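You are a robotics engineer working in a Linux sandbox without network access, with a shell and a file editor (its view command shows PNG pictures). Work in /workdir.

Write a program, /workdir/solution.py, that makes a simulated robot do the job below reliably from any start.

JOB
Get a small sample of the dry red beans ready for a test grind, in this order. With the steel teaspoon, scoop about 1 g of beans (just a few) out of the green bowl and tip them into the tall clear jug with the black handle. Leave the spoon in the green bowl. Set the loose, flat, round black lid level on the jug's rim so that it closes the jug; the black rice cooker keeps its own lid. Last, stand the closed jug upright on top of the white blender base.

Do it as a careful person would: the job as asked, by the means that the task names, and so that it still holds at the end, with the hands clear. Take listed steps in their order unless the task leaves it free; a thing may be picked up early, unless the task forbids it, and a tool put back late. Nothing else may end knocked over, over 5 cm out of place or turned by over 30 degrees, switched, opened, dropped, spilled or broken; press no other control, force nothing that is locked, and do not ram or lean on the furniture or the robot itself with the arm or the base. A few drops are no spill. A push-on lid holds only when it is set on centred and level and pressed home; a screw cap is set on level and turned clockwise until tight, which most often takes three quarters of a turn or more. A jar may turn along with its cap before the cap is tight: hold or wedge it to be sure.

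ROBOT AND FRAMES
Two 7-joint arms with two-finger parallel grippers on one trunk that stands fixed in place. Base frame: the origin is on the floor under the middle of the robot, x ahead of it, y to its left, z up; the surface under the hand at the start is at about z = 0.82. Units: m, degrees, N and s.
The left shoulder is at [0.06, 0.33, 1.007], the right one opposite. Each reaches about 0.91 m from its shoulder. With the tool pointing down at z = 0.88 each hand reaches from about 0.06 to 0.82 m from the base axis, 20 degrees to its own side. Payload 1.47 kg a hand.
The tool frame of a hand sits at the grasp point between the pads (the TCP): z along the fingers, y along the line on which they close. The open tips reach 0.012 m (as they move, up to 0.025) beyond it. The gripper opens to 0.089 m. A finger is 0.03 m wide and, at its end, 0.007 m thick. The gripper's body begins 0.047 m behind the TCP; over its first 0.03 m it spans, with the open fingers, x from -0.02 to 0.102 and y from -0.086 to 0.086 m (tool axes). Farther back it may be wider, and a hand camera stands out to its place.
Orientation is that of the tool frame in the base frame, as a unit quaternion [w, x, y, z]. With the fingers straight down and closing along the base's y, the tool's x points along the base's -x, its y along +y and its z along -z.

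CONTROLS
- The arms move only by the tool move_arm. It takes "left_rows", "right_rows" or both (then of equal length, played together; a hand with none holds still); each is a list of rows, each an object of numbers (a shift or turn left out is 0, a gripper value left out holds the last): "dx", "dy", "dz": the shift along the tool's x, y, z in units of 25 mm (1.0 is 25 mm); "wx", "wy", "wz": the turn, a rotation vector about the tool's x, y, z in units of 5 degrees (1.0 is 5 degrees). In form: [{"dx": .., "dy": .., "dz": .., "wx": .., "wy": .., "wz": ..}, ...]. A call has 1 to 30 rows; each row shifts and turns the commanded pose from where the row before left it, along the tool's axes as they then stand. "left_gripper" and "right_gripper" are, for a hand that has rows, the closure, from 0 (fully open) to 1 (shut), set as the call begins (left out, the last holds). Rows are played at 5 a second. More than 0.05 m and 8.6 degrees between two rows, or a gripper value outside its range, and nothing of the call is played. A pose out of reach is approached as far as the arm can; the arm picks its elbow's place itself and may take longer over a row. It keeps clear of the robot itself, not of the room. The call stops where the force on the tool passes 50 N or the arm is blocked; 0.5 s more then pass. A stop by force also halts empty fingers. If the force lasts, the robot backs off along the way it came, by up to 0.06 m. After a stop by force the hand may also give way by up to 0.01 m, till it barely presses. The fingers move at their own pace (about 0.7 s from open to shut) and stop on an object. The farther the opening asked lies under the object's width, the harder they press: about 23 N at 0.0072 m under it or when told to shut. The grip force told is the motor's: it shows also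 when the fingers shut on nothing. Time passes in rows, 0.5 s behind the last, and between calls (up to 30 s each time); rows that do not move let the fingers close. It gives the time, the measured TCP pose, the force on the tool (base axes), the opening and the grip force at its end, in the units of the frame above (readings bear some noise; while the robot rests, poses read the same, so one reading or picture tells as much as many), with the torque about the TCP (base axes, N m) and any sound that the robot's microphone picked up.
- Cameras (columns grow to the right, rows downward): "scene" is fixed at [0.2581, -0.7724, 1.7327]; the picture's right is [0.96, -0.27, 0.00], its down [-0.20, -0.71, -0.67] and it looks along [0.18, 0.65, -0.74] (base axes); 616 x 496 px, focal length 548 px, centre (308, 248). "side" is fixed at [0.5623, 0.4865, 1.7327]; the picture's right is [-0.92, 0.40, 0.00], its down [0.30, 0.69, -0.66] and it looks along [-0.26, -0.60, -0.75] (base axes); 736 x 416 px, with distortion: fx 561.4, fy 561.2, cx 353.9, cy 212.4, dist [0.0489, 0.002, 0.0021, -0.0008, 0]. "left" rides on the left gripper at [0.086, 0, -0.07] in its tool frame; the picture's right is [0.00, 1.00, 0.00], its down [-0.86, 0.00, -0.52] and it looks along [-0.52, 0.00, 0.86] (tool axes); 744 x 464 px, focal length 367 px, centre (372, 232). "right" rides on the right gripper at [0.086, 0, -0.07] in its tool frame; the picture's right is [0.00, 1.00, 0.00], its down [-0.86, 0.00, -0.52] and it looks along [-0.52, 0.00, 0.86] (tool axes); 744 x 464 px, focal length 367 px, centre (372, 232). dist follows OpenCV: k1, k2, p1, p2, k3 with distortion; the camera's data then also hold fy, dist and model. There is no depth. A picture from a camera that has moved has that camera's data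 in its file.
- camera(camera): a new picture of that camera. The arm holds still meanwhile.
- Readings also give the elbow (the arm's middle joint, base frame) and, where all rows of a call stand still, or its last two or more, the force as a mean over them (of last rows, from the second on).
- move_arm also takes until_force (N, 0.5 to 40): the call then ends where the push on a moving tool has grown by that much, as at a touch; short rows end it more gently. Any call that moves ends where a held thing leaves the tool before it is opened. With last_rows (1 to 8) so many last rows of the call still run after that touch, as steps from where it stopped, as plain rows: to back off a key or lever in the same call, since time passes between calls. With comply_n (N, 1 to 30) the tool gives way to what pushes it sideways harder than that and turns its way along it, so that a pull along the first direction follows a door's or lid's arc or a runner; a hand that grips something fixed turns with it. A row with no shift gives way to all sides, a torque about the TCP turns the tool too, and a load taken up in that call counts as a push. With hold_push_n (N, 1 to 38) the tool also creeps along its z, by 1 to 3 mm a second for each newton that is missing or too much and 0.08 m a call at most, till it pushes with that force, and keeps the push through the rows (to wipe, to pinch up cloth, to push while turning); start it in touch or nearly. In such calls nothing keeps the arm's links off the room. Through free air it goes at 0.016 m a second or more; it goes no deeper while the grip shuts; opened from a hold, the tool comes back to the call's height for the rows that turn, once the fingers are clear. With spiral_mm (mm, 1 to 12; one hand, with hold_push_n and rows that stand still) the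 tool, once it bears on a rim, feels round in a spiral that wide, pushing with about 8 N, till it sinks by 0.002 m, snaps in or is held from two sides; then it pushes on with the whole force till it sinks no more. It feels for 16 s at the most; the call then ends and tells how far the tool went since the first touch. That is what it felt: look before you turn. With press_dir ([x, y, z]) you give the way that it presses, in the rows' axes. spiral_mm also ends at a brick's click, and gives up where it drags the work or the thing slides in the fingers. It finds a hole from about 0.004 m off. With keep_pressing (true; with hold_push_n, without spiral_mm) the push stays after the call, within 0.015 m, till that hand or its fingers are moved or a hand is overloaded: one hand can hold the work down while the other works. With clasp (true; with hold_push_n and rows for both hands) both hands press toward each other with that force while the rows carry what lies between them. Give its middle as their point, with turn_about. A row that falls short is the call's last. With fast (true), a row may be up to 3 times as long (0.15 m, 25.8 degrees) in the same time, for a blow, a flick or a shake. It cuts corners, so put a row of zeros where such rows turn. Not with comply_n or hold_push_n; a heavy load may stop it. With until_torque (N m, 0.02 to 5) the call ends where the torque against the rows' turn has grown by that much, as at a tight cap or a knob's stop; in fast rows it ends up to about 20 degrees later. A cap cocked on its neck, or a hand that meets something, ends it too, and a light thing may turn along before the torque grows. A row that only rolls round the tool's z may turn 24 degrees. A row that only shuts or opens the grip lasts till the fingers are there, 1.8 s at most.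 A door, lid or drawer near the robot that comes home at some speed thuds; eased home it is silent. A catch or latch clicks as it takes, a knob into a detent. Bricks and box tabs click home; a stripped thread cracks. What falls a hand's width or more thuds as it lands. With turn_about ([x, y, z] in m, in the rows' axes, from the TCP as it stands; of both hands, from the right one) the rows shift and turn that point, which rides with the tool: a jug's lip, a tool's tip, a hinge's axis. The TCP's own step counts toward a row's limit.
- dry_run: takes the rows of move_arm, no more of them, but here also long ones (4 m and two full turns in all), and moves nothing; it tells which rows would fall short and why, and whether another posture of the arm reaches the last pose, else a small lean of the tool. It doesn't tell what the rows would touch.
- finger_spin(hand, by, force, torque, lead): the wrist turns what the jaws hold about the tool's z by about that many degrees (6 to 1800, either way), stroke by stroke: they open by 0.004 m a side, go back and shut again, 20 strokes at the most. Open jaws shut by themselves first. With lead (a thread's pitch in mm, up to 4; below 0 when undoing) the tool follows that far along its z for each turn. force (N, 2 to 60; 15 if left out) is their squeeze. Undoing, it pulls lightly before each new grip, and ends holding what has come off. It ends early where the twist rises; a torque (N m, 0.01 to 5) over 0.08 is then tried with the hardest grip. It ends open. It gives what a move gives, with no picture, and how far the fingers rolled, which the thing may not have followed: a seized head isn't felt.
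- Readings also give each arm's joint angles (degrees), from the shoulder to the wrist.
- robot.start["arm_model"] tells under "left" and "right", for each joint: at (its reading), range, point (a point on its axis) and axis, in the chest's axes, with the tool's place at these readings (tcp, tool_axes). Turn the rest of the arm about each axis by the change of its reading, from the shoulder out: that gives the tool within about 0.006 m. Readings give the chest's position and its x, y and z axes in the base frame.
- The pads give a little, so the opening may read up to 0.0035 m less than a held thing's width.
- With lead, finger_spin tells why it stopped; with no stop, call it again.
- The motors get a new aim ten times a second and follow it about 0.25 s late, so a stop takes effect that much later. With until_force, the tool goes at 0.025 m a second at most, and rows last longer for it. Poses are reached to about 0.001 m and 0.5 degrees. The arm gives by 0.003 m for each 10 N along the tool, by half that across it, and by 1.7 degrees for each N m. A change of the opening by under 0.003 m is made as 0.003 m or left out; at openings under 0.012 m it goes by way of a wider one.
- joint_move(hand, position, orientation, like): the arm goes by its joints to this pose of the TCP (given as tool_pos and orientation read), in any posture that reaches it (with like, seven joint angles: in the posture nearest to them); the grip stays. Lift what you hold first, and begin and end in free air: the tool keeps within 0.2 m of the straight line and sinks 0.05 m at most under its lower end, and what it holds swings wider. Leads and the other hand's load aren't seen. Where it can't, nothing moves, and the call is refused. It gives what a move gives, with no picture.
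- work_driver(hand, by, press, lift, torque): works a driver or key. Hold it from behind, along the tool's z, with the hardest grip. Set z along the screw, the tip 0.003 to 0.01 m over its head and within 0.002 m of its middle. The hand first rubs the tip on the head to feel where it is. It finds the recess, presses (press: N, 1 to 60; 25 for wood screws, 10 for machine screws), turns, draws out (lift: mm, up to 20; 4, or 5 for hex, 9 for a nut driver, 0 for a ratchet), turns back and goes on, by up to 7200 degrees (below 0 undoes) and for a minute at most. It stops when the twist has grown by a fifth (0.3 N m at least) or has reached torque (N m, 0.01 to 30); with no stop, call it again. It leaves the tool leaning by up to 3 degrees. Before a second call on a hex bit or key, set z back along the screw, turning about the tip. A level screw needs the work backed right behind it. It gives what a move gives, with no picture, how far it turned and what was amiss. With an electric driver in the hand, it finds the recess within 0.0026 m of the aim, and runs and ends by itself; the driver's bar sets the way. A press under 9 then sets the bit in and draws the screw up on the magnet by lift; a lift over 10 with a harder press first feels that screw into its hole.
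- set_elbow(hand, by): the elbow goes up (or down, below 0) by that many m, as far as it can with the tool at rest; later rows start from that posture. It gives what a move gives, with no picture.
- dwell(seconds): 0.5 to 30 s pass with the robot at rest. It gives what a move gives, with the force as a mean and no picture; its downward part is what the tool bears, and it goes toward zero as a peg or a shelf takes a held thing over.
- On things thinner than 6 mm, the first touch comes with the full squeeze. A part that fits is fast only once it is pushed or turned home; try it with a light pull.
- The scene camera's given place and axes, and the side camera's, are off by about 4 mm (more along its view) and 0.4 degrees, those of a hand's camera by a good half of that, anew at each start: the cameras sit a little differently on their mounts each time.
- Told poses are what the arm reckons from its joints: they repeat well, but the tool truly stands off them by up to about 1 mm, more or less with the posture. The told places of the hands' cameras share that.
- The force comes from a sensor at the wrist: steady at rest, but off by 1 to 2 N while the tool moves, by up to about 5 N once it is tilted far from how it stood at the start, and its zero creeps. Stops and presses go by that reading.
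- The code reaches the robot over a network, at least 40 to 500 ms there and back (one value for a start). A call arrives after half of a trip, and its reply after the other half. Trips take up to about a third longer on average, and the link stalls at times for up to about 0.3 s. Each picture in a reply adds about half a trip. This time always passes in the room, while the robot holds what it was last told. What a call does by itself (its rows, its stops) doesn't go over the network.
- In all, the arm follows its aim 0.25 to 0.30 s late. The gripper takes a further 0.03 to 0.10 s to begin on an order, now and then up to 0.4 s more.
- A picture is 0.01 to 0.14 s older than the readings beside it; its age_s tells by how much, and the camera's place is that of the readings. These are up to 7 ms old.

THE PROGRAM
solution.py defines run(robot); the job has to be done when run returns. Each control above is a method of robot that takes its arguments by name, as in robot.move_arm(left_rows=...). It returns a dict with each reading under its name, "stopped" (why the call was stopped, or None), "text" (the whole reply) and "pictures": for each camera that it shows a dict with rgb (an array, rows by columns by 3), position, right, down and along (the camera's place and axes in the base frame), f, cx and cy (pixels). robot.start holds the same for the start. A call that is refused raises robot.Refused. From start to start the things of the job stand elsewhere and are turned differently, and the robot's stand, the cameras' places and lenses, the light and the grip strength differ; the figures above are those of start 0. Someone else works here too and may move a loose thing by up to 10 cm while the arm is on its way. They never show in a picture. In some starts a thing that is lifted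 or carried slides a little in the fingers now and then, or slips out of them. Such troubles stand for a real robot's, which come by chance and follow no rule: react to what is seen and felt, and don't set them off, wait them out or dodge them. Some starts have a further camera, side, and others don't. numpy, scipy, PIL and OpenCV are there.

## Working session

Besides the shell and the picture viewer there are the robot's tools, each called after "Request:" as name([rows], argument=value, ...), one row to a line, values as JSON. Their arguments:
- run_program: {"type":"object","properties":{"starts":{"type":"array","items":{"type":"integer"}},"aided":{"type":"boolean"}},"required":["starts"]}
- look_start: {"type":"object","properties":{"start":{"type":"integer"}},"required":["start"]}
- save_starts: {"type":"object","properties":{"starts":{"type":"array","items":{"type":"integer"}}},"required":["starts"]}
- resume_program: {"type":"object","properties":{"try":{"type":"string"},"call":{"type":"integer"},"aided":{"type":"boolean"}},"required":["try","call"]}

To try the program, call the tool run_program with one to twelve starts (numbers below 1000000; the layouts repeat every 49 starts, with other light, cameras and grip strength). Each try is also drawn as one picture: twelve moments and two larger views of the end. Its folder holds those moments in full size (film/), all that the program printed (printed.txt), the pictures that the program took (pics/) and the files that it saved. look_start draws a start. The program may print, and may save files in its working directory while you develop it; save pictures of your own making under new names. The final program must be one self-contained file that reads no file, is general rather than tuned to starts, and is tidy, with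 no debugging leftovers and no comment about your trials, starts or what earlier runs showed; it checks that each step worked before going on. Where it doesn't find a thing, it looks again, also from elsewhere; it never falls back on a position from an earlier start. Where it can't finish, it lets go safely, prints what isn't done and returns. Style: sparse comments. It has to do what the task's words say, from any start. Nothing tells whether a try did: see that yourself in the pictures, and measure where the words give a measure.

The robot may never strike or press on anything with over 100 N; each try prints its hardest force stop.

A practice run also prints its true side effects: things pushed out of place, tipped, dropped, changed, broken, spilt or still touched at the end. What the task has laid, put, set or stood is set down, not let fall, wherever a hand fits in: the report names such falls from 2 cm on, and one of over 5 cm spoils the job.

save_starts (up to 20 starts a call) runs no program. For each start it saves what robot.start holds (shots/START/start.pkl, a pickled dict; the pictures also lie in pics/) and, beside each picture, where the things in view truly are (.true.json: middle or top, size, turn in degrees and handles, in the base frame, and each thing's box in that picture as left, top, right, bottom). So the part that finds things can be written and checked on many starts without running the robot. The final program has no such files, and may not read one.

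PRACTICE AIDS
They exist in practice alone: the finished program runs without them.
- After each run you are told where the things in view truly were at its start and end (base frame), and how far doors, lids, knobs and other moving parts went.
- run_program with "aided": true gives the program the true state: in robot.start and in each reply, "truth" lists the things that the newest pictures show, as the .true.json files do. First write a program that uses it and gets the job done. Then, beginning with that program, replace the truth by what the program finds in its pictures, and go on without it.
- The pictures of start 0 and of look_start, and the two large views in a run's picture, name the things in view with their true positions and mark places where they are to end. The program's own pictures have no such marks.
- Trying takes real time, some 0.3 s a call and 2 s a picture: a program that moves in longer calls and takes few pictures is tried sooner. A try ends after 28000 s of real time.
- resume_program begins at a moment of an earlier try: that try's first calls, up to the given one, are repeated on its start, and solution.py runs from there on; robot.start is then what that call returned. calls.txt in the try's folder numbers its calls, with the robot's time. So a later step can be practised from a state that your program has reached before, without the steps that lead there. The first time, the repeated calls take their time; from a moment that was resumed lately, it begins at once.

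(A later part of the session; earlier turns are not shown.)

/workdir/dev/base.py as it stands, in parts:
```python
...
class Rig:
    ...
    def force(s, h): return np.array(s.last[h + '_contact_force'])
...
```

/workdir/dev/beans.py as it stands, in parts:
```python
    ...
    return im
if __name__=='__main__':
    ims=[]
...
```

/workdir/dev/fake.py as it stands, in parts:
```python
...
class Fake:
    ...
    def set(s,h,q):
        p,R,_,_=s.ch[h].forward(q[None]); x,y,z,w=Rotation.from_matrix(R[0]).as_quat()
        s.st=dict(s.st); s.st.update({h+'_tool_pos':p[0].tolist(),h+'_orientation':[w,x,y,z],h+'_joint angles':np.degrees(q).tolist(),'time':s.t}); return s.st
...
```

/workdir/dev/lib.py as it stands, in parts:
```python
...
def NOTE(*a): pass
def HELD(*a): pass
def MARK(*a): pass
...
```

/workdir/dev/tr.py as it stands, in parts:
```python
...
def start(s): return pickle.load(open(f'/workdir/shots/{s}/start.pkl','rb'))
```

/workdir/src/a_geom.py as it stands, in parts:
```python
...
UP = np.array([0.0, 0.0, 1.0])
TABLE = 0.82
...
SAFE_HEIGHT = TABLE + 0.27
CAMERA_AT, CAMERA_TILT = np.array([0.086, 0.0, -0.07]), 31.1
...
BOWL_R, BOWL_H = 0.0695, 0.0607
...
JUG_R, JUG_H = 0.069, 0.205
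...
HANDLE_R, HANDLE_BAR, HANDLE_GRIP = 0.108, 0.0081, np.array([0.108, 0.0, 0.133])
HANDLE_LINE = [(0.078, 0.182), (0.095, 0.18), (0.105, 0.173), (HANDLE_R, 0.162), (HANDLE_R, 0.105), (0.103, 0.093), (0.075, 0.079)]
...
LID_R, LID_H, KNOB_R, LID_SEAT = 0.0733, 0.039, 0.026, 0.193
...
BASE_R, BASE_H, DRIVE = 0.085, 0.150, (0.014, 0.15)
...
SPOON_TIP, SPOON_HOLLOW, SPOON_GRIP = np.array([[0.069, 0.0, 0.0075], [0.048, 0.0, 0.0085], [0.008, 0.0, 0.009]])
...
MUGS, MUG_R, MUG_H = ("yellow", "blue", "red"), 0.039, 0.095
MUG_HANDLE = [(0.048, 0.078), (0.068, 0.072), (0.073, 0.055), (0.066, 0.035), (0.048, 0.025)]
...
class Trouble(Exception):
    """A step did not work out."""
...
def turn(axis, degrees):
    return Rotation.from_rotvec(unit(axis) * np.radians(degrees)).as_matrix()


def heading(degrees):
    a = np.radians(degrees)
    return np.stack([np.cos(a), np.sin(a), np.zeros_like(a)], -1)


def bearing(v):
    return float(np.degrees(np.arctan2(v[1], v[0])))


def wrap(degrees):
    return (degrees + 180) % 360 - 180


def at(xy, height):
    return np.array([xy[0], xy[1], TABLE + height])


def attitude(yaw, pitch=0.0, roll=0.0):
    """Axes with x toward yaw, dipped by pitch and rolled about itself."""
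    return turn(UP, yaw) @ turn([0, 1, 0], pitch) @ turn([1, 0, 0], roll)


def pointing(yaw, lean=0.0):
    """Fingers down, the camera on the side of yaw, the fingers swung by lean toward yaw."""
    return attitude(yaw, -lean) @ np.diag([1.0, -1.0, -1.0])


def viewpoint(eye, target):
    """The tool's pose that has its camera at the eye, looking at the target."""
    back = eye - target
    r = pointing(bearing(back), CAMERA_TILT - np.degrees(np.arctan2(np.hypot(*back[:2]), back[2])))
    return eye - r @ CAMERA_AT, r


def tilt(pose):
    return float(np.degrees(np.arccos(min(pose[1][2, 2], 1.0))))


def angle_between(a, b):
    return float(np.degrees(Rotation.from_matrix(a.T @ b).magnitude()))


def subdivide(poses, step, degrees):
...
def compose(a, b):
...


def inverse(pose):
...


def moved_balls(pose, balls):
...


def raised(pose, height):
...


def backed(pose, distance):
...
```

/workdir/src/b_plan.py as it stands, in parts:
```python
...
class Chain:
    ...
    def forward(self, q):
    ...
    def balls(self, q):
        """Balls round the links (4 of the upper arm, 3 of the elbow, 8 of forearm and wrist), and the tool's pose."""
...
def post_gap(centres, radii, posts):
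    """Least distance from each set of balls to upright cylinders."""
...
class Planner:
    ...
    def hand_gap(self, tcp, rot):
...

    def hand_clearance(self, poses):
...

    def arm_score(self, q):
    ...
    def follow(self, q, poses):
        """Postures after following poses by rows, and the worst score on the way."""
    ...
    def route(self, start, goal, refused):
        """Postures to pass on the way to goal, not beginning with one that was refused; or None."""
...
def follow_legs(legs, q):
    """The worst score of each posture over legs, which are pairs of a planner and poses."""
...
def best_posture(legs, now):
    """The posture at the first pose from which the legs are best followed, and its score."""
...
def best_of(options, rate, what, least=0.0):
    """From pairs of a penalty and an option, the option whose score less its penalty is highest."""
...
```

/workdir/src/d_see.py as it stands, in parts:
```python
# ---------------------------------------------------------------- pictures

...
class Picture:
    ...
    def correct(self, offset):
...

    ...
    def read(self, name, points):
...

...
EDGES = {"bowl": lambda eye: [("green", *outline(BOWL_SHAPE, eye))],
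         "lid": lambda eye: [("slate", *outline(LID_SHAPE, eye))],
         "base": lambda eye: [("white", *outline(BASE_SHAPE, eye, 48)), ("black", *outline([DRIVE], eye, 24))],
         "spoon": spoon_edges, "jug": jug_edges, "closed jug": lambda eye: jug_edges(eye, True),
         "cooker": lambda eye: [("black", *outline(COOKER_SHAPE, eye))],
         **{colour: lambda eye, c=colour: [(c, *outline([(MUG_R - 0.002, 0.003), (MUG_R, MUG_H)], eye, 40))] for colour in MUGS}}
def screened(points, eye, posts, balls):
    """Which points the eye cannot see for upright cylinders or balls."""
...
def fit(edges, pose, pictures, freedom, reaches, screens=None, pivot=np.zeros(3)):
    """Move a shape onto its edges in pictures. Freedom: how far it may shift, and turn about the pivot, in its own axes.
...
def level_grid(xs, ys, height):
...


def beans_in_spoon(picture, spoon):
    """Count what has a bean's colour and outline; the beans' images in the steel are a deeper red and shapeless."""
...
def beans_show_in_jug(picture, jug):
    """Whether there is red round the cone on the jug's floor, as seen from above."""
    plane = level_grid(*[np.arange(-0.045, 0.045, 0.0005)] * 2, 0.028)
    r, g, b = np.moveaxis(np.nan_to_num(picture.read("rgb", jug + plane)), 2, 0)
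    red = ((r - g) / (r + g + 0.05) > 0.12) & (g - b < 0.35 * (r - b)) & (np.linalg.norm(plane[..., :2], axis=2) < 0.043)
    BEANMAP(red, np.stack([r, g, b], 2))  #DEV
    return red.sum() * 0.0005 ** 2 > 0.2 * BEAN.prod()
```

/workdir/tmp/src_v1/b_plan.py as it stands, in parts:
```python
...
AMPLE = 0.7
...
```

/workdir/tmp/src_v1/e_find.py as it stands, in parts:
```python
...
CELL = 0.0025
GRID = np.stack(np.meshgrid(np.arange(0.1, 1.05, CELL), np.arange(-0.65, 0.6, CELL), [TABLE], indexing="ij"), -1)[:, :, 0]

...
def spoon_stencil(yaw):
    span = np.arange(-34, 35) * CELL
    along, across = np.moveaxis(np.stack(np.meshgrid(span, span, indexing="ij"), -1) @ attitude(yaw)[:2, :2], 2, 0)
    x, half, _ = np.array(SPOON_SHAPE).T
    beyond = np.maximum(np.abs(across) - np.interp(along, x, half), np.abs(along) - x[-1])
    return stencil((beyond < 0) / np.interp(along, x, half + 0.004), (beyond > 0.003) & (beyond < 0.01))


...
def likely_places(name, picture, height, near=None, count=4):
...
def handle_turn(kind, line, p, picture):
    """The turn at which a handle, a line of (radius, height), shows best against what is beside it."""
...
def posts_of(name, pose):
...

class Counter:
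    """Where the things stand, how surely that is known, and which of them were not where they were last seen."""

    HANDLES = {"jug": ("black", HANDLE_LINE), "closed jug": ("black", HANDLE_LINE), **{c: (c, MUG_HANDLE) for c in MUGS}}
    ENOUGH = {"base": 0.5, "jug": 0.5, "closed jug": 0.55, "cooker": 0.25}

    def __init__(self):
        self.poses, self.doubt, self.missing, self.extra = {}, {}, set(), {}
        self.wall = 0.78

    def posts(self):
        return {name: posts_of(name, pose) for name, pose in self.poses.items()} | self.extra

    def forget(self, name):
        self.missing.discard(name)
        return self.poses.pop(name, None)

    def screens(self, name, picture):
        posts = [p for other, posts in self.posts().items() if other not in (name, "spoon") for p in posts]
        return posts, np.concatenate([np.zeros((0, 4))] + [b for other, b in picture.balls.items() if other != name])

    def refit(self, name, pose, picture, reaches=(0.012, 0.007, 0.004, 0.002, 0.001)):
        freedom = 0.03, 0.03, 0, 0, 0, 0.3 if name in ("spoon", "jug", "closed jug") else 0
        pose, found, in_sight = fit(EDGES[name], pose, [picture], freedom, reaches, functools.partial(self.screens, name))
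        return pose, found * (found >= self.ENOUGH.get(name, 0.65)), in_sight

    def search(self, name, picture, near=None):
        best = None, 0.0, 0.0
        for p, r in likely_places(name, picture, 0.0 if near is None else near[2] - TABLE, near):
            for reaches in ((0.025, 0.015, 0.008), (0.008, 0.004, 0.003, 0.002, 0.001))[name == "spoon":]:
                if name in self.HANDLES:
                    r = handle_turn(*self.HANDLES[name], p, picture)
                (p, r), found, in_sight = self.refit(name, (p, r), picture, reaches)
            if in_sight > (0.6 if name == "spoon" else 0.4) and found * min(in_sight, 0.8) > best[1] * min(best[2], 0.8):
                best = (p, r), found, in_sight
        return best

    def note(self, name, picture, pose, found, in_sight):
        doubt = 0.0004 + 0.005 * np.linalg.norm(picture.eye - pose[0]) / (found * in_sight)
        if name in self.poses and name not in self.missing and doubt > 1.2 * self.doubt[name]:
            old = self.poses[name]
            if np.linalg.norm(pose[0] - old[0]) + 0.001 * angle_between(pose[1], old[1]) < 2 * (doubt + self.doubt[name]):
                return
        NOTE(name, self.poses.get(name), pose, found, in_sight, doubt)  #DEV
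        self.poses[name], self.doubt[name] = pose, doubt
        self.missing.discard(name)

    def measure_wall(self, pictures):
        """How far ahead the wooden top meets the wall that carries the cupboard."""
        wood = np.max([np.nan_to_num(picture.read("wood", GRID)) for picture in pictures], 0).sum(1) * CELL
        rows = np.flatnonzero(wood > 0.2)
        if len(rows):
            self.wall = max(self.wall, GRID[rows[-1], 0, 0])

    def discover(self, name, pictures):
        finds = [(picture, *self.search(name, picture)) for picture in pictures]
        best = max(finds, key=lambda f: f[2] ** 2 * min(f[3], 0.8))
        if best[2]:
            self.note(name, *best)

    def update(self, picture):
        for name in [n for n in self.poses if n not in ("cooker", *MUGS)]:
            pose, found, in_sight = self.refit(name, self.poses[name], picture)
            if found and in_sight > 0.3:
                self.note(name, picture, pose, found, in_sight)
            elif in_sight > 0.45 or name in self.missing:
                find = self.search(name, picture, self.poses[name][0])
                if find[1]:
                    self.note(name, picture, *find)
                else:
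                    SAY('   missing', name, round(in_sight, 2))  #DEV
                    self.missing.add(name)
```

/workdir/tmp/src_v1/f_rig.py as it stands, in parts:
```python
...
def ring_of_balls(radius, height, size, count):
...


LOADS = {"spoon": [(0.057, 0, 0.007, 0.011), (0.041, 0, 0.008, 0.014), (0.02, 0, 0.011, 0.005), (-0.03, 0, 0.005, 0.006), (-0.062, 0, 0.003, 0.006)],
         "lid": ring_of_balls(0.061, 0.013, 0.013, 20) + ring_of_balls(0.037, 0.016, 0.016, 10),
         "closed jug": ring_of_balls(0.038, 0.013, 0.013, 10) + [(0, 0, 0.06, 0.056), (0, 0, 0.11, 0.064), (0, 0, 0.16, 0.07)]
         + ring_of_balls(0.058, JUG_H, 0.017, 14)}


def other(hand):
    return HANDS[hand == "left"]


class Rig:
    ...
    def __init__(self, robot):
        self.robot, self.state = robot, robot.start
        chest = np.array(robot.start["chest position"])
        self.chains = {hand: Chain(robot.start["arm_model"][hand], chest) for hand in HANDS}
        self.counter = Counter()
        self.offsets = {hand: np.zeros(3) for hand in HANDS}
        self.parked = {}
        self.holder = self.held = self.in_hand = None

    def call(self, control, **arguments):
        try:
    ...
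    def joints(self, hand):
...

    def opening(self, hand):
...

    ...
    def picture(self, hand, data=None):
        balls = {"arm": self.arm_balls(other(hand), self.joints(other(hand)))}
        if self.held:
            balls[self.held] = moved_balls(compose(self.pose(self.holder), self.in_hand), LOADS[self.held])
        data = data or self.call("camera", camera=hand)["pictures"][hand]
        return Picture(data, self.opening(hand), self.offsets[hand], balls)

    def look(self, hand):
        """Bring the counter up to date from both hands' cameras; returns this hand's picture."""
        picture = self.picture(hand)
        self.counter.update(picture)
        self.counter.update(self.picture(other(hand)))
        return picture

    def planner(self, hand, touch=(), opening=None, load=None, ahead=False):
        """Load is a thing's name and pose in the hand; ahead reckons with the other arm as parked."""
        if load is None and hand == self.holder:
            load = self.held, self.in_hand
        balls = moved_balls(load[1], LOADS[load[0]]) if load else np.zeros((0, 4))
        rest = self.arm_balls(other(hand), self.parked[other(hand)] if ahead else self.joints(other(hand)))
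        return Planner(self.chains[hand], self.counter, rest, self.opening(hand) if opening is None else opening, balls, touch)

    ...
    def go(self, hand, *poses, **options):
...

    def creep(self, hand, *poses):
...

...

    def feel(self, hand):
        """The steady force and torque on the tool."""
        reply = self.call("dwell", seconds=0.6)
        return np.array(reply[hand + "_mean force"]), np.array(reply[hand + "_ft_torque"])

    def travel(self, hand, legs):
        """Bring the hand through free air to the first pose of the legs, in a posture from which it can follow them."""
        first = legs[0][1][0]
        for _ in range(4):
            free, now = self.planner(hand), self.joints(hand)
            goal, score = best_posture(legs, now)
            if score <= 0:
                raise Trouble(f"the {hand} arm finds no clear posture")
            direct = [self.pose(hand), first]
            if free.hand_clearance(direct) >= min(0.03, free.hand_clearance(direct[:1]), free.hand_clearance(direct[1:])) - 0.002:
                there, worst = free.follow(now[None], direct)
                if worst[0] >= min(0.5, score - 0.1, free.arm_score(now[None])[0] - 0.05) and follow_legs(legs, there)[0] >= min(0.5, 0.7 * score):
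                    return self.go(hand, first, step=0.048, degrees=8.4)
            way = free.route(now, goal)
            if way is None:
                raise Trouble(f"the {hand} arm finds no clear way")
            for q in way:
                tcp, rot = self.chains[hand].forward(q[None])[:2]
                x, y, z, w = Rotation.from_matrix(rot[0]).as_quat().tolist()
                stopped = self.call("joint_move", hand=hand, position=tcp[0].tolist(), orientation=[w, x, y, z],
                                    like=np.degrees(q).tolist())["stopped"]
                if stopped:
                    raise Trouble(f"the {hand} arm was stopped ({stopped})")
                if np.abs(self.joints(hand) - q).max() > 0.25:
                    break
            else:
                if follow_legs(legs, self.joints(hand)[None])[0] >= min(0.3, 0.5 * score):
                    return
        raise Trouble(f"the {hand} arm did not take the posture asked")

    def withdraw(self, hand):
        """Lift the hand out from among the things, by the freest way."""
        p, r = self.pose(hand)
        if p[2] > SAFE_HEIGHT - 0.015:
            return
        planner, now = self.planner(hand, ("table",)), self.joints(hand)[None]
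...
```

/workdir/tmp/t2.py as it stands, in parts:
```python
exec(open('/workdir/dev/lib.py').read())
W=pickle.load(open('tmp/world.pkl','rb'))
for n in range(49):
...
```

View /workdir/tmp/m.png

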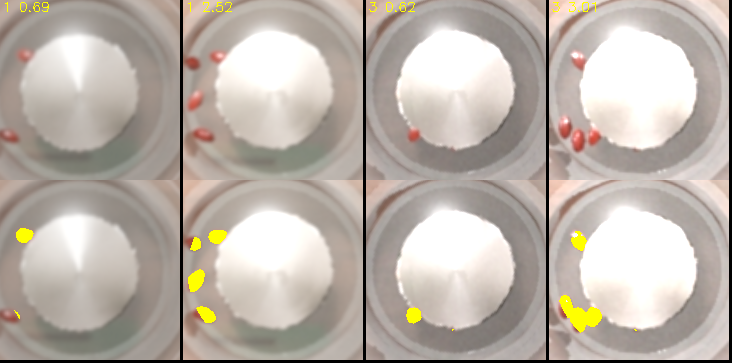

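```bash
cd /workdir && python3 - <<'E'
def sub(path, old, new, count=1):
    s=open(path).read(); assert old in s, (path, old[:60]); open(path,'w').write(s.replace(old,new,count))
D,E='src/d_see.py','src/e_find.py'
sub(D,'np.arange(-0.045, 0.045, 0.0005)','np.arange(-0.05, 0.05, 0.0005)')
sub(D,'axis=2) < 0.043)','axis=2) < 0.047)')
sub(E,'''GRID = np.stack(np.meshgrid(np.arange(0.1, 1.05, CELL), np.arange(-0.65, 0.6, CELL), [TABLE], indexing="ij"), -1)[:, :, 0]''',
'''GRID = level_grid(np.arange(0.1, 1.05, CELL), np.arange(-0.65, 0.6, CELL), TABLE)''')
sub(E,'''    span = np.arange(-34, 35) * CELL
    along, across = np.moveaxis(np.stack(np.meshgrid(span, span, indexing="ij"), -1) @ attitude(yaw)[:2, :2], 2, 0)''',
'''    along, across, _ = np.moveaxis(level_grid(*[np.arange(-34, 35) * CELL] * 2, 0) @ attitude(yaw), 2, 0)''')
s=open(E).read(); i=s.index('class Counter')
s=s[:i]+'''class Counter:
    """Where the things stand, how surely that is known, and which of them were not where they were last seen."""

    HANDLES = {"jug": ("black", HANDLE_LINE), "closed jug": ("black", HANDLE_LINE), **{c: (c, MUG_HANDLE) for c in MUGS}}
    ENOUGH = {"base": 0.5, "jug": 0.5, "closed jug": 0.55, "cooker": 0.25}

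    def __init__(self):
        self.poses, self.doubt, self.extra = {}, {}, {}
        self.missing, self.sighted = set(), set()
        self.wall = 0.78

    def posts(self):
        return {name: posts_of(name, pose) for name, pose in self.poses.items()} | self.extra

    def room_at(self, point, leaving_out=()):
        posts = [p for name, posts in self.posts().items() if name not in leaving_out for p in posts]
        return float(post_gap(point[None], np.zeros(1), posts))

    def expect(self, name, p, yaw, doubt):
        self.poses[name], self.doubt[name] = (p, attitude(yaw)), doubt

    def forget(self, name):
        self.missing.discard(name)
        return self.poses.pop(name, None)

    def screens(self, name, picture):
        posts = [p for other, posts in self.posts().items() if other not in (name, "spoon") for p in posts]
        return posts, np.concatenate([np.zeros((0, 4))] + [b for other, b in picture.balls.items() if other != name])

    def refit(self, name, pose, picture, reaches=(0.012, 0.007, 0.004, 0.002, 0.001)):
        freedom = 0.03, 0.03, 0, 0, 0, 0.3 if name in ("spoon", "jug", "closed jug") else 0
        pose, found, in_sight = fit(EDGES[name], pose, [picture], freedom, reaches, functools.partial(self.screens, name))
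        return pose, found * (found >= self.ENOUGH.get(name, 0.65)), in_sight

    def search(self, name, picture, near=None):
        best = None, 0.0, 0.0
        for p, r in likely_places(name, picture, 0.0 if near is None else near[2] - TABLE, near):
            for reaches in ((0.025, 0.015, 0.008), (0.008, 0.004, 0.003, 0.002, 0.001))[name == "spoon":]:
                if name in self.HANDLES:
                    r = handle_turn(*self.HANDLES[name], p, picture)
                (p, r), found, in_sight = self.refit(name, (p, r), picture, reaches)
            if in_sight > (0.6 if name == "spoon" else 0.4) and found * min(in_sight, 0.8) > best[1] * min(best[2], 0.8):
                best = (p, r), found, in_sight
        return best

    def vacated(self, name, picture):
        """Whether bare wood shows where the thing was."""
        p, r = self.poses[name]
        inset = 0.002 if name == "spoon" else 0.007
        edges = EDGES[name](r.T @ (picture.eye - p))
        inside = p + np.concatenate([points - inset * normals for kind, points, normals in edges if kind != "ridge"]) @ r.T
        wood = picture.read("wood", inside)[~screened(inside, picture.eye, *self.screens(name, picture))]
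        return np.nansum(wood) > max(0.45 * np.isfinite(wood).sum(), 0.2 * len(inside))

    def note(self, name, picture, pose, found, in_sight):
        ray = picture.eye - pose[0]
        doubt = 0.0004 + 0.005 * (ray @ ray) / max(ray[2], 0.1) / np.sqrt(found * in_sight)
        self.sighted.add(name)
        if name in self.poses and name not in self.missing and doubt > 1.2 * self.doubt[name]:
            old = self.poses[name]
            if np.linalg.norm(pose[0] - old[0]) + 0.0005 * angle_between(pose[1], old[1]) < 1.3 * (doubt + self.doubt[name]):
                return
        NOTE(name, self.poses.get(name), pose, found, in_sight, doubt)  #DEV
        self.poses[name], self.doubt[name] = pose, doubt
        self.missing.discard(name)

    def measure_wall(self, pictures):
        """How far ahead the wooden top meets the wall that carries the cupboard."""
        wood = np.max([np.nan_to_num(picture.read("wood", GRID)) for picture in pictures], 0).sum(1) * CELL
        rows = np.flatnonzero(wood > 0.2)
        if len(rows):
            self.wall = max(self.wall, GRID[rows[-1], 0, 0])

    def discover(self, name, pictures):
        finds = [(picture, *self.search(name, picture)) for picture in pictures]
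        best = max(finds, key=lambda f: f[2] ** 2 * min(f[3], 0.8))
        if best[2]:
            self.note(name, *best)

    def update(self, picture):
        for name in [n for n in self.poses if n != "cooker"]:
            pose, found, in_sight = self.refit(name, self.poses[name], picture)
            if found and in_sight > 0.3:
                if name not in MUGS:
                    self.note(name, picture, pose, found, in_sight)
            elif in_sight > 0.3 or name in self.missing:
                vacated = self.vacated(name, picture)
                find = self.search(name, picture, self.poses[name][0]) if vacated or in_sight > 0.45 or name in self.missing else (None, 0)
                if find[1]:
                    self.note(name, picture, *find)
                elif vacated and name not in MUGS:
                    SAY('   missing', name, round(in_sight, 2))  #DEV
                    self.missing.add(name)


'''
open(E,'w').write(s)

F='src/f_rig.py'
sub(F,'''         + ring_of_balls(0.058, JUG_H, 0.017, 14)}
''','''         + ring_of_balls(0.058, JUG_H, 0.017, 14)}
WIDTHS = {"spoon": (0.0045, 0.0095), "lid": (0.046, 0.056), "closed jug": (0.012, 0.028)}
JAWS = {"spoon": 0.02, "lid": 0.075, "closed jug": 0.032}
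''')
sub(F,'''        self.holder = self.held = self.in_hand = None
''','''        self.holder = self.held = self.in_hand = None
        self.keep_level = False
''')
sub(F,'''        picture = self.picture(hand)
        self.counter.update(picture)
        self.counter.update(self.picture(other(hand)))
        return picture
''','''        picture = self.picture(hand)
        self.counter.update(picture)
        self.counter.update(self.picture(other(hand)))
        return picture

    def held_pose(self):
        return compose(self.pose(self.holder), self.in_hand)

    def holding(self):
        least, most = WIDTHS[self.held]
        return least < self.opening(self.holder) < most
''')
sub(F,'''            balls[self.held] = moved_balls(compose(self.pose(self.holder), self.in_hand), LOADS[self.held])''',
'''            balls[self.held] = moved_balls(self.held_pose(), LOADS[self.held])''')
s=open(F).read(); i=s.index('    def feel(')
s=s[:i]+'''    def feel(self, hand):
        """The steady force on the tool."""
        return np.array(self.call("dwell", seconds=0.6)[hand + "_mean force"])

    def swing(self, hand, q):
        """Go by the joints toward a posture; returns False if the robot will not."""
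        tcp, rot = self.chains[hand].forward(q[None])[:2]
        x, y, z, w = Rotation.from_matrix(rot[0]).as_quat().tolist()
        try:
            reply = self.call("joint_move", hand=hand, position=tcp[0].tolist(), orientation=[w, x, y, z], like=np.degrees(q).tolist())
        except Trouble:
            SAY('   refused', np.degrees(q).round())  #DEV
            return False
        if reply["stopped"]:
            raise Trouble(f"the {hand} arm was stopped ({reply['stopped']})")
        return True

    def travel(self, hand, legs):
        """Bring the hand through free air to the first pose of the legs, in a posture from which it can follow them."""
        first, refused = legs[0][1][0], []
        for _ in range(8):
            free, now = self.planner(hand), self.joints(hand)
            goal, score = best_posture(legs, now)
            if score <= 0:
                raise Trouble(f"the {hand} arm finds no clear posture")
            direct = [self.pose(hand), first]
            if free.hand_clearance(direct) >= min(0.03, free.hand_clearance(direct[:1]), free.hand_clearance(direct[1:])) - 0.002:
                there, worst = free.follow(now[None], direct)
                if worst[0] >= min(0.5, score - 0.1, free.arm_score(now[None])[0] - 0.05) and follow_legs(legs, there)[0] >= min(0.5, 0.7 * score):
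                    return self.go(hand, first, step=0.048, degrees=8.4)
            way = None if hand == self.holder and self.keep_level else free.route(now, goal, refused)
            if way is None:
                raise Trouble(f"the {hand} arm finds no clear way")
            for q in way:
                if not self.swing(hand, q):
                    refused.append(q)
                    break
                refused = []
                if np.abs(self.joints(hand) - q).max() > 0.25:
                    break
            else:
                if follow_legs(legs, self.joints(hand)[None])[0] >= min(0.3, 0.5 * score):
                    return
        raise Trouble(f"the {hand} arm did not take the posture asked")

    def withdraw(self, hand):
        """Lift the hand out from among the things, by the freest way."""
        p, r = self.pose(hand)
        planner, now = self.planner(hand, ("table",)), self.joints(hand)[None]
        if p[2] > SAFE_HEIGHT - 0.015 and planner.hand_clearance([(p, r)]) > 0.02:
            return
        asides = [0.02 * UP, -0.04 * r[:, 2], -0.09 * r[:, 2]] + [0.05 * out + 0.02 * UP for out in heading(np.arange(0, 360, 45))]
        ways = [[(q, r), (np.r_[q[:2], max(SAFE_HEIGHT, q[2] + 0.01)], r)] for q in p + np.array(asides)]

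        def freedom(way):
            poses = subdivide([(p, r)] + way, 0.01, 8)
            gaps = planner.hand_gap(np.array([q for q, _ in poses]), np.array([r] * len(poses)))
            return np.minimum(gaps - 0.015, 0).sum() + 0.1 * min(planner.follow(now, [(p, r)] + way)[1][0], 0.3)

        self.go(hand, *max(ways, key=freedom), step=0.015, until_force=8)

    def park(self, hand, watched=None):
        """Wait at the side, watching a point or else the middle of the counter."""
        side = 1 if hand == "left" else -1
        pose = viewpoint(np.array([0.224, 0.567 * side, 1.27]), np.array([0.422, 0.194 * side, TABLE]) if watched is None else watched)
        p, r = self.pose(hand)
        if np.linalg.norm(p - pose[0]) > 0.02 or angle_between(r, pose[1]) > 8:
            self.withdraw(hand)
            self.travel(hand, [(self.planner(hand), [pose])])
        if watched is None:
            self.parked[hand] = self.joints(hand)


'''
open(F,'w').write(s)
E
cat > src/g_job.py <<'E'
# ---------------------------------------------------------------- ways of the hand and of what it holds

STROKE = [(-0.012, 0.02), (0.0, 0.0065), (0.02, 0.0065), (0.033, 0.0075), (0.04, 0.015), (0.044, 0.024), (0.046, 0.035), (0.046, 0.05), (0.045, 0.085)]
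YAWS = range(-180, 180, 30)
TIPPINGS = [(yaw, *angles) for yaw in YAWS for angles in ((35, 85), (35, -85), (72, 0))]


def spoon_descent(spoon, lean, slant, along=0.002, around=0):
    """The way down to just over the grip on the handle; the camera is on the side of the spoon's bowl unless turned around."""
    p, r = spoon
    yaw = bearing(r[:, 0]) + around
    tool = pointing(yaw, lean)
    grip = p + along * r[:, 0] + 0.015 * np.sin(np.radians(lean)) * UP - 0.025 * tool[:, 2]
    back = -np.tan(np.radians(slant)) * heading(yaw)
    return [(grip + h * UP + min(h - 0.005, 0.065) * back, tool) for h in (SAFE_HEIGHT - grip[2], 0.15, 0.07, 0.005)]


def spoon_at(centre, yaw, ahead, height, pitch=None):
    """The spoon with its tip ahead of a centre; without a pitch, as flat as the bowl's rim lets it."""
    if pitch is None:
        run, rise = ahead + 0.066, BOWL_H - height
        pitch = max(0.0, np.degrees(np.arctan2(rise, run) + np.arcsin(0.009 / np.hypot(rise, run))))
    r = attitude(yaw, pitch)
    return at(centre, height) + ahead * heading(yaw) - r @ SPOON_TIP, r


def into_bowl(bowl, yaw):
    return [spoon_at(bowl, yaw, -0.012, height, 46) for height in (0.22, 0.15, 0.08)]


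def scoop(bowl, yaw):
    """Through the beans and up the wall; then tilted back, so that beans at the tip roll into the hollow."""
    return [spoon_at(bowl, yaw, *point) for point in STROKE] + [spoon_at(bowl, yaw, 0.04, 0.115, pitch) for pitch in (-22, -8)]


def spoon_over(centre, height, *angles):
    r = attitude(*angles)
    return at(centre, height) - r @ SPOON_HOLLOW, r


def tipping(centre, rim, yaw, pitch, roll):
    """From level over a vessel to tipped out in its mouth, and back."""
    low = rim + 0.025 * abs(np.sin(np.radians(roll)))
    level = spoon_over(centre, max(rim, BOWL_H) + 0.05, yaw, -8, 0)
    return [level, spoon_over(centre, max(rim, BOWL_H) + 0.025, yaw, 0.3 * pitch, 0.3 * roll), spoon_over(centre, low + 0.005, yaw, pitch, roll), level]


def laying(bowl, yaw):
    return [spoon_at(bowl, yaw, -0.008, 0.02, 46), spoon_at(bowl, yaw, 0.005, 0.008, 45), spoon_at(bowl, yaw, 0.03, 0.008, 33)]


def lid_descent(lid, yaw, lean):
    tool = pointing(yaw, lean)
    slope = np.sin(np.radians(lean))
    grip = lid[0] + (0.0275 + 0.015 * abs(slope)) * UP + 0.015 * slope * heading(yaw) - 0.0205 * tool[:, 2]
    return [(grip + h * UP, tool) for h in (SAFE_HEIGHT - grip[2], 0.13, 0.05, 0.0)]


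def jug_descent(jug, side, swing, dip):
    """The way to the handle's upright bar: from the side, so that the pads bear the jug's weight without letting it swing."""
    p, r = jug
    tool = pointing(bearing(r[:, 0]) + side * (90 + swing), 90 - dip)
    grip = p + r @ HANDLE_GRIP - 0.004 * tool[:, 2], tool
    far = backed(grip, 0.1)
    return [raised(far, max(SAFE_HEIGHT + 0.02 - far[0][2], 0.02)), far, backed(grip, 0.055), grip]


def carrying(start, goal, height, turned):
    """A thing lifted from where it is and brought level over a place, its foot at that height."""
    yaw = bearing(start[1][:, 0])
    return [start, (at(start[0], height), attitude(yaw)), (at(goal, height), attitude(yaw + turned))]


def gripping(in_hand, poses):
    """The tool's poses that put a held thing in these poses."""
    return [compose(pose, inverse(in_hand)) for pose in poses]


# ---------------------------------------------------------------- finding, taking and putting down

class Hands(Rig):
    """What all steps of the job share."""

    def __init__(self, robot):
        super().__init__(robot)
        self.setbacks = 0
        self.views = []
        self.chance = np.random.default_rng(0)
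        self.first_pictures = [self.picture(hand, robot.start["pictures"][hand]) for hand in HANDS]
        self.counter.measure_wall(self.first_pictures)

    def where(self, name):
        return self.counter.poses[name]

    def choose(self, options, rate, what, least=0.0):
        """The best option; after setbacks they are shuffled a little, so that a bad one is not chosen for ever."""
        shuffle = 0.07 * max(self.setbacks - 1, 0)
        return best_of([(penalty + shuffle * self.chance.random(), option) for penalty, option in options], rate, what, least)

    def rate(self, hand, legs):
        return best_posture(legs, self.joints(hand))[1]

    def rate_from_here(self, hand, legs):
        room = min(planner.hand_clearance(poses) for planner, poses in legs) / 0.015
        return room if room <= 0 else min(room, follow_legs(legs, self.joints(hand)[None])[0])

    def survey(self):
        for hand in HANDS:
            self.park(hand)
        pictures = [self.picture(hand) for hand in HANDS]
        for hand, *both in zip(HANDS, self.first_pictures, pictures):
            offsets, found = zip(*map(camera_offset, both))
            self.offsets[hand] = np.average(offsets, 0, np.array(found) ** 4 + 1e-9) * (max(found) > 0.5)
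            for picture in both:
                picture.correct(self.offsets[hand])
        for name in ("bowl", "jug", "lid", "base", "cooker", *MUGS, "spoon"):
            self.counter.discover(name, self.first_pictures + pictures)
        self.counter.missing |= {"bowl", "jug", "lid", "base", "spoon"} - self.counter.poses.keys()
        for picture in pictures:
            self.counter.update(picture)
        self.find_missing()

    def look_at(self, target):
        """A closer look with a free hand, from a side not tried lately."""
        eye = lambda yaw, away: at(target + away * heading(yaw), 0.47)
        legs = lambda hand, *side: [(self.planner(hand, ahead=not self.held), [viewpoint(eye(*side), target)])]
        stale = lambda spot: sum(max(0.0, 0.5 - 2 * np.linalg.norm(spot - old)) for old in self.views[-5:])
        options = [(stale(eye(yaw, away)) + abs(away - 0.2) + 0.3 * np.linalg.norm(eye(yaw, away) - self.pose(hand)[0]), (hand, yaw, away))
                   for hand in HANDS if hand != self.holder for yaw in YAWS for away in (0.1, 0.2, 0.32)]
        hand, *side = self.choose(options, lambda hand, *side: self.rate(hand, legs(hand, *side)), "look closer", 0.4)
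        self.views.append(eye(*side))
        if not self.held:
            self.park(other(hand))
        self.withdraw(hand)
        self.travel(hand, legs(hand, *side))
        picture = self.picture(hand)
        self.counter.update(picture)
        return picture

    def find_missing(self):
        """Look from one place after another until all is found again."""
        counter = self.counter
        around = [at((counter.wall - back, y), 0) for back, y in ((0.45, 0.15), (0.45, -0.15), (0.25, 0.0), (0.35, 0.35), (0.35, -0.35))]
        for attempt in range(10):
            if not counter.missing:
                return
            name = min(counter.missing)
            if attempt < 2:
                picture = self.picture(HANDS[attempt])
                counter.update(picture)
            else:
                picture = self.look_at(self.where(name)[0] if name in counter.poses and attempt < 5 else around[attempt % 5])
            for name in sorted(counter.missing):
                counter.discover(name, [picture])
        if counter.missing:
            raise Trouble("cannot find the " + " and the ".join(sorted(counter.missing)))

    def check_way(self, hand, name, was, poses, touch):
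        """Look, and make sure that the thing aimed at is still about where it was and that the way is clear."""
        picture = self.look(hand)
        now = self.where(name)
        if self.counter.missing:
            raise Trouble(f"the {min(self.counter.missing)} is not where it was")
        if np.linalg.norm(now[0] - was[0]) > 0.02 or (name in ("spoon", "closed jug") and angle_between(now[1], was[1]) > 10):
            raise Trouble(f"the {name} has moved")
        if self.planner(hand, touch).hand_clearance(poses()) < -0.003:
            raise Trouble("something stands in the way")
        return picture

    def confirm(self, name):
        if name not in self.counter.sighted:
            self.counter.missing.add(name)
            raise Trouble(f"the {name} does not show")

    def close_in(self, hand, name, way, touch):
        """Follow a way toward a thing stage by stage, aiming anew after each look."""
        was = self.where(name)
        for stage in range(1, len(way())):
            if stage < 3:
                self.counter.sighted.clear()
            self.check_way(hand, name, was, lambda: [self.pose(hand)] + way()[stage:], touch)
            if stage == len(way()) - 1:
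                self.confirm(name)
            self.creep(hand, way()[stage])

    def take_hold(self, hand, name):
        """Shut the fingers on a thing; returns the picture of it in the hand."""
        self.grip(hand, 0)
        picture = self.picture(hand)
        self.holder, self.held, self.in_hand = hand, name, compose(inverse(picture.tool), self.counter.forget(name))
        self.check_hold()
        return picture

    def check_hold(self):
        if not self.holding():
            raise Trouble(f"the {self.held} is not in the fingers as it should be")

    def let_go(self):
        hand, name, pose = self.holder, self.held, self.held_pose()
        self.holder = self.held = None
        self.keep_level = False
        self.grip(hand, JAWS[name] + 0.004 * (name != "lid"))
        return pose

    def bring(self, poses, **options):
        self.go(self.holder, *gripping(self.in_hand, poses), **options)

    def see_held(self, pictures):
        """Measure how the thing sits in the fingers."""
        self.check_hold()
        freedom, reaches, pivot, enough = {
            "spoon": ((0.004, 0.001, 0.001, 0.2, 0.15, 0.03), (0.006, 0.003, 0.0015, 0.0008, 0.0005), SPOON_GRIP, 0.5),
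            "lid": ((0.004, 0.004, 0.002, 0.03, 0.03, 0), (0.008, 0.004, 0.002, 0.001), LID_H * UP, 0.5),
            "closed jug": ((0.002, 0.002, 0.005, 0.08, 0.1, 0.1), (0.02, 0.012, 0.007, 0.004, 0.002, 0.001), HANDLE_GRIP, 0.4)}[self.held]
        tool = pictures[0].tool
        screens = functools.partial(self.counter.screens, self.held) if len(pictures) > 1 else None
        pose, found, in_sight = fit(EDGES[self.held], compose(tool, self.in_hand), pictures, freedom, reaches, screens, pivot)
        HELD(self, pose, found, in_sight)  #DEV
        if found > enough:
            self.in_hand = compose(inverse(tool), pose)
        return found > enough

    def lower(self, force):
        """Lower what is held, giving way sideways, until what is under it pushes back with that force."""
        hand = self.holder
        free = self.feel(hand)
        self.touch(hand, -0.04 * UP, 2)
        for _ in range(25):
            push = self.feel(hand) - free
            self.check_hold()
            if push[2] > force:
                return
            p, r = self.pose(hand)
            self.go(hand, (p + np.r_[np.clip(0.0003 * push[:2], -0.002, 0.002), -0.001], r))
        raise Trouble(f"the {self.held} met nothing to stand on")

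    def release(self):
        """Open the fingers, give way to the thing if it leans on one, and back out; returns its pose."""
        hand, name = self.holder, self.held
        pose = self.let_go()
        if name == "closed jug":
            for _ in range(6):
                p, r = self.pose(hand)
                push = r[:, 1] @ self.feel(hand) - self.empty_force[1]
                SAY('   push', round(push, 1))  #DEV
                if abs(push) < 1.2:
                    break
                self.go(hand, (p + 0.003 * np.sign(push) * r[:, 1], r))
        self.go(hand, backed(self.pose(hand), 0.08 if name == "closed jug" else 0.05), step=0.01)
        return pose

    def put_aside(self, suits=lambda pose: AMPLE):
        """Set what is held down on a free part of the counter that suits."""
        hand, name, now = self.holder, self.held, self.held_pose()
        size = 0.05 if name == "spoon" else 0.09
        spots = [at(now[0], 0)] + [at((self.counter.wall - back, y), 0) for back in (0.57, 0.52, 0.45, 0.35) for y in np.arange(-0.3, 0.35, 0.05)]
        way = lambda p, turned: carrying(now, p, max(now[0][2] - TABLE, 0.2), turned) + carrying(now, p, 0.012, turned)[2:]
        legs = lambda *how: [(self.planner(hand, ("table",), JAWS[name]), gripping(self.in_hand, way(*how)))]
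        options = [(0.3 * np.linalg.norm(p - now[0]) + 3 * max(size + 0.07 - room, 0) + abs(turned) / 2000, (p, turned))
                   for p in spots if (room := self.counter.room_at(p + 0.02 * UP)) > size for turned in range(-135, 136, 45)]

        def rate(p, turned):
            score = self.rate_from_here(hand, legs(p, turned))
            return score if score <= 0 else min(score, suits((p, way(p, turned)[-1][1])))

        p, turned = self.choose(options, rate, f"put the {name} down")
        poses = way(p, turned)
        self.bring(poses[1:3], step=0.02, degrees=5)
        self.look(hand)
        if legs(p, turned)[0][0].hand_clearance(gripping(self.in_hand, poses[2:])) < 0:
            raise Trouble("something stands in the way")
        self.creep(hand, *gripping(self.in_hand, poses[3:]))
        self.lower(12 if name == "closed jug" else 1.5)
        pose = self.release()
        self.counter.expect(name, at(pose[0], 0), bearing(pose[1][:, 0]), 0.02)
        self.withdraw(hand)
        self.look(hand)


# ---------------------------------------------------------------- the job

class Job(Hands):

    WANTED = 4  # beans of about 0.27 g

    def __init__(self, robot):
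        super().__init__(robot)
        self.beans = 0
        self.strokes = []

    # ------------------------------------------------------------ beans

    def fetch_beans(self):
        while self.beans < self.WANTED - (len(self.strokes) >= 12 and not self.keep_level):
            if len(self.strokes) >= 40:
                raise Trouble("the spoon does not take up the right number of beans")
            if not self.held:
                self.take_spoon()
            if not self.keep_level:
                self.take_stroke()
            count = self.count_beans() if tilt(self.held_pose()) < 20 else np.inf
            if count > self.WANTED - self.beans + (len(self.strokes) >= 20):
                self.tip_back()
            elif count:
                self.deliver(count)
            else:
                self.keep_level = False
                self.withdraw(self.holder)
            self.setbacks = 0
        if self.held and not beans_show_in_jug(self.peer_into_jug(), self.where("jug")[0]):
            self.beans //= 2  # some may lie hidden under the cone
            raise Trouble("no beans show in the jug")

    def spoon_leg(self, hand, in_hand, touch, poses):
        return [(self.planner(hand, touch, 0.007, ("spoon", in_hand), True), gripping(in_hand, poses))]

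    def stroke_leg(self, hand, in_hand, yaw):
        bowl = self.where("bowl")[0]
        return self.spoon_leg(hand, in_hand, ("bowl", "table"), into_bowl(bowl, yaw) + scoop(bowl, yaw))

    def delivery_legs(self, hand, in_hand, start, tip):
        way = tipping(self.where("jug")[0], JUG_H, *tip)
        lifted = raised(start, max(way[0][0][2] - start[0][2], 0.001))
        return self.spoon_leg(hand, in_hand, (), [start, lifted, way[0]]) + self.spoon_leg(hand, in_hand, ("jug",), way)

    def plan_stroke(self, hand, in_hand):
        """The heading and legs of a stroke, if may be through beans that the last ones left alone, from which the jug can be reached."""
        bowl, jug = self.where("bowl")[0], self.where("jug")[0]
        now = bearing((self.pose(hand)[1] @ in_hand[1])[:, 0]) if self.strokes else 0.0
        worn = lambda yaw: sum(0.3 * 0.6 ** k for k, old in enumerate(self.strokes[::-1]) if yaw == old)
        stroke = functools.cache(lambda yaw: self.rate(hand, self.stroke_leg(hand, in_hand, yaw)))
        tipped = functools.cache(lambda tip: self.rate(hand, self.spoon_leg(hand, in_hand, ("jug",), tipping(jug, JUG_H, *tip))))
        legs = lambda yaw, tip: self.stroke_leg(hand, in_hand, yaw) + self.delivery_legs(hand, in_hand, scoop(bowl, yaw)[-1], tip)
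        options = [(worn(yaw) + abs(wrap(yaw - now)) / 600 + abs(wrap(tip[0] - yaw)) / 700, (yaw, tip))
                   for yaw in YAWS for tip in TIPPINGS if abs(wrap(tip[0] - yaw)) <= 120]
        rate = lambda yaw, tip: -1 if stroke(yaw) <= 0 or tipped(tip) < 0.2 else self.rate(hand, legs(yaw, tip))
        yaw, tip = self.choose(options, rate, "scoop and tip the beans")
        return yaw, legs(yaw, tip)

    def pinch_legs(self, hand, spoon, *how):
        down = spoon_descent(spoon, *how)
        load = "spoon", compose(inverse(down[-1]), raised(spoon, 0.005))
        return [(self.planner(hand, ("table", "spoon"), JAWS["spoon"], load, True), down)]

    def plan_pinch(self, spoon, least):
        """The hand, and its lean and slant, for a grip that is fit for scooping."""
        @functools.cache
        def can_scoop(hand):
            try:
                return bool(self.plan_stroke(hand, compose(inverse(spoon_descent(spoon, 25, 0)[-1]), raised(spoon, 0.005))))
            except Trouble:
                return False

        def rate(hand, lean, slant):
            score = self.rate(hand, self.pinch_legs(hand, spoon, lean, slant))
            return score if score > least and can_scoop(hand) else -1

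        usual = "left" if self.where("bowl")[0][1] > -0.2 else "right"
        options = [(abs(lean - 25) / 60 + abs(slant - 15) / 300 + 0.05 * (hand != usual), (hand, lean, slant))
                   for hand in HANDS for lean, slant in ((25, 15), (25, 0), (30, 30), (35, 35), (18, 0), (12, 0))]
        return self.choose(options, rate, "take the spoon for scooping", least)

    def take_spoon(self):
        try:
            how = self.plan_pinch(self.where("spoon"), 0.4)
        except Trouble:
            self.shift_spoon()
            how = self.plan_pinch(self.where("spoon"), 0.0)
        self.pinch_spoon(*how)

    def shift_spoon(self):
        """Take a hemmed-in spoon in any way, and lay it where it can be taken properly."""
        spoon = self.where("spoon")
        options = [(abs(lean - 15) / 200 + 0.05 * bool(around) - 2 * along, (hand, lean, slant, along, around)) for hand in HANDS
                   for lean, slant in ((15, 0), (0, 0), (25, 25), (35, 35)) for along in (0.002, -0.025) for around in (0, 180)]
        self.pinch_spoon(*self.choose(options, lambda hand, *how: self.rate(hand, self.pinch_legs(hand, spoon, *how)), "reach the spoon"))
        self.lay_spoon_aside()

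    def lay_spoon_aside(self):
        self.put_aside(lambda pose: max(self.rate(hand, self.pinch_legs(hand, pose, 25, 15)) for hand in HANDS))

    def pinch_spoon(self, hand, *how):
        way = lambda: spoon_descent(self.where("spoon"), *how)
        self.park(other(hand))
        self.withdraw(hand)
        self.grip(hand, JAWS["spoon"])
        self.travel(hand, self.pinch_legs(hand, self.where("spoon"), *how))
        self.close_in(hand, "spoon", way, ("table", "spoon"))
        self.centre_over_spoon(hand, way)
        if not self.touch(hand, -0.012 * UP, 3):
            raise Trouble("the fingers did not meet the counter")
        back = way()[-2::-1]
        self.see_held([self.take_hold(hand, "spoon")])
        self.go(hand, raised(self.pose(hand), 0.012), step=0.004)
        self.go(hand, *back, step=0.025)
        self.see_held([self.picture(hand)])

    def centre_over_spoon(self, hand, way):
        """Fingers that shut off centre would roll the spoon over."""
        for _ in range(3):
            picture = self.picture(hand)
            offset, found = camera_offset(picture)
            if found > 0.6:
                self.offsets[hand] = offset
                picture.correct(offset)
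            pose, found, _ = self.counter.refit("spoon", self.where("spoon"), picture, (0.005, 0.002, 0.001, 0.0005))
            if not found:
                self.counter.missing.add("spoon")
                raise Trouble("the spoon is not between the fingers")
            self.counter.poses["spoon"] = pose
            shift, (p, r) = way()[-1][0] - picture.tool[0], self.pose(hand)
            SAY('   centring', np.round(1000 * r.T @ shift, 2), round(found, 2))  #DEV
            if abs(shift @ r[:, 1]) < 0.0004:
                return
            self.go(hand, (p + 0.8 * shift, way()[-1][1]))

    def dip_into_bowl(self, way, legs):
        """Bring the spoon's tip to just over the bowl's rim, and see once more how it sits."""
        hand, touch = self.holder, ("bowl", "table")
        self.travel(hand, legs)
        self.close_in(hand, "bowl", lambda: way()[:3], touch)
        self.see_held([self.check_way(hand, "bowl", self.where("bowl"), lambda: way()[2:], touch)])
        self.go(hand, way()[3], step=0.02)

    def take_stroke(self):
        hand = self.holder
        self.park(other(hand))
        self.withdraw(hand)
        yaw, legs = self.plan_stroke(hand, self.in_hand)
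        way = lambda: self.stroke_leg(hand, self.in_hand, yaw)[0][1]
        self.dip_into_bowl(way, legs)
        self.strokes.append(yaw)
        self.keep_level = True
        self.go(hand, *way()[4:-2], step=0.005, degrees=2.5)
        self.go(hand, *way()[-2:], step=0.01, degrees=3)

    def count_beans(self):
        """Count what lies in the spoon, and again once it lies still."""
        counts = []
        while len(counts) < 2 or (counts[-1] != counts[-2] and len(counts) < 5):
            self.feel(self.holder)
            self.check_hold()
            MARK(self, 'count')  #DEV
            picture = self.picture(self.holder)
            counts.append(beans_in_spoon(picture, compose(picture.tool, self.in_hand)))
        SAY('   COUNT', counts, 'in jug', self.beans)  #DEV
        return counts[-1]

    def tip_back(self):
        hand, now, bowl = self.holder, self.held_pose(), self.where("bowl")[0]
        way = lambda height, tip: tipping(bowl, height, *tip)
        over = lambda *how: [now, spoon_over(bowl, now[0][2] - TABLE + 0.015, bearing(now[1][:, 0]), -8)] + way(*how)
        options = [(abs(wrap(tip[0] - bearing(now[1][:, 0]))) / 500 + 3 * (height - 0.04), (height, tip))
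                   for tip in TIPPINGS + [(yaw, 58, 0) for yaw in YAWS] for height in (0.04, BOWL_H, 0.1, 0.14)]
        rate = lambda *how: self.rate_from_here(hand, self.spoon_leg(hand, self.in_hand, ("bowl",), over(*how)))
        how = self.choose(options, rate, "tip the beans back")
        self.bring(over(*how)[1:3], step=0.015, degrees=4)
        self.check_way(hand, "bowl", (bowl, None), lambda: [self.pose(hand)], ())
        self.bring(way(*how)[1:3], step=0.015, degrees=6)
        self.feel(hand)
        self.bring(way(*how)[3:])
        self.keep_level = False
        self.withdraw(hand)

    def plan_delivery(self):
        hand, now = self.holder, self.held_pose()
        options = [(abs(wrap(tip[0] - bearing(now[1][:, 0]))) / 500, (tip,)) for tip in TIPPINGS]
        tip, = self.choose(options, lambda tip: self.rate_from_here(hand, self.delivery_legs(hand, self.in_hand, now, tip)), "tip the beans into the jug")
        return tip, self.delivery_legs(hand, self.in_hand, now, tip)[0][1]

    def deliver(self, count):
        hand = self.holder
        self.park(other(hand))
        self.go(hand, self.plan_delivery()[1][1], step=0.015)
        MARK(self, 'lifted')  #DEV
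        self.look(hand)
        was = self.where("jug")
        tip, way = self.plan_delivery()
        self.go(hand, *way[1:], step=0.012, degrees=3)
        self.counter.sighted.clear()
        again = self.count_beans()
        self.check_way(hand, "jug", was, lambda: [self.pose(hand)], ())
        self.confirm("jug")
        if again > max(count, self.WANTED - self.beans):
            return self.tip_back()
        poses = tipping(self.where("jug")[0], JUG_H, *tip)
        self.bring(poses[:2], step=0.01, degrees=5)
        self.beans += again
        self.bring(poses[2:3], step=0.01, degrees=5)
        self.feel(hand)
        self.bring(poses[3:])
        left = self.count_beans()
        self.beans -= min(left, again)
        self.keep_level = left > 0

    def peer_into_jug(self):
        """A picture from straight over the jug, with the spoon swung out of the line of sight."""
        hand, yaw = self.holder, bearing(self.held_pose()[1][:, 0])

        def legs(more, roll):
            r = attitude(yaw + more, 0, roll) @ self.in_hand[1].T
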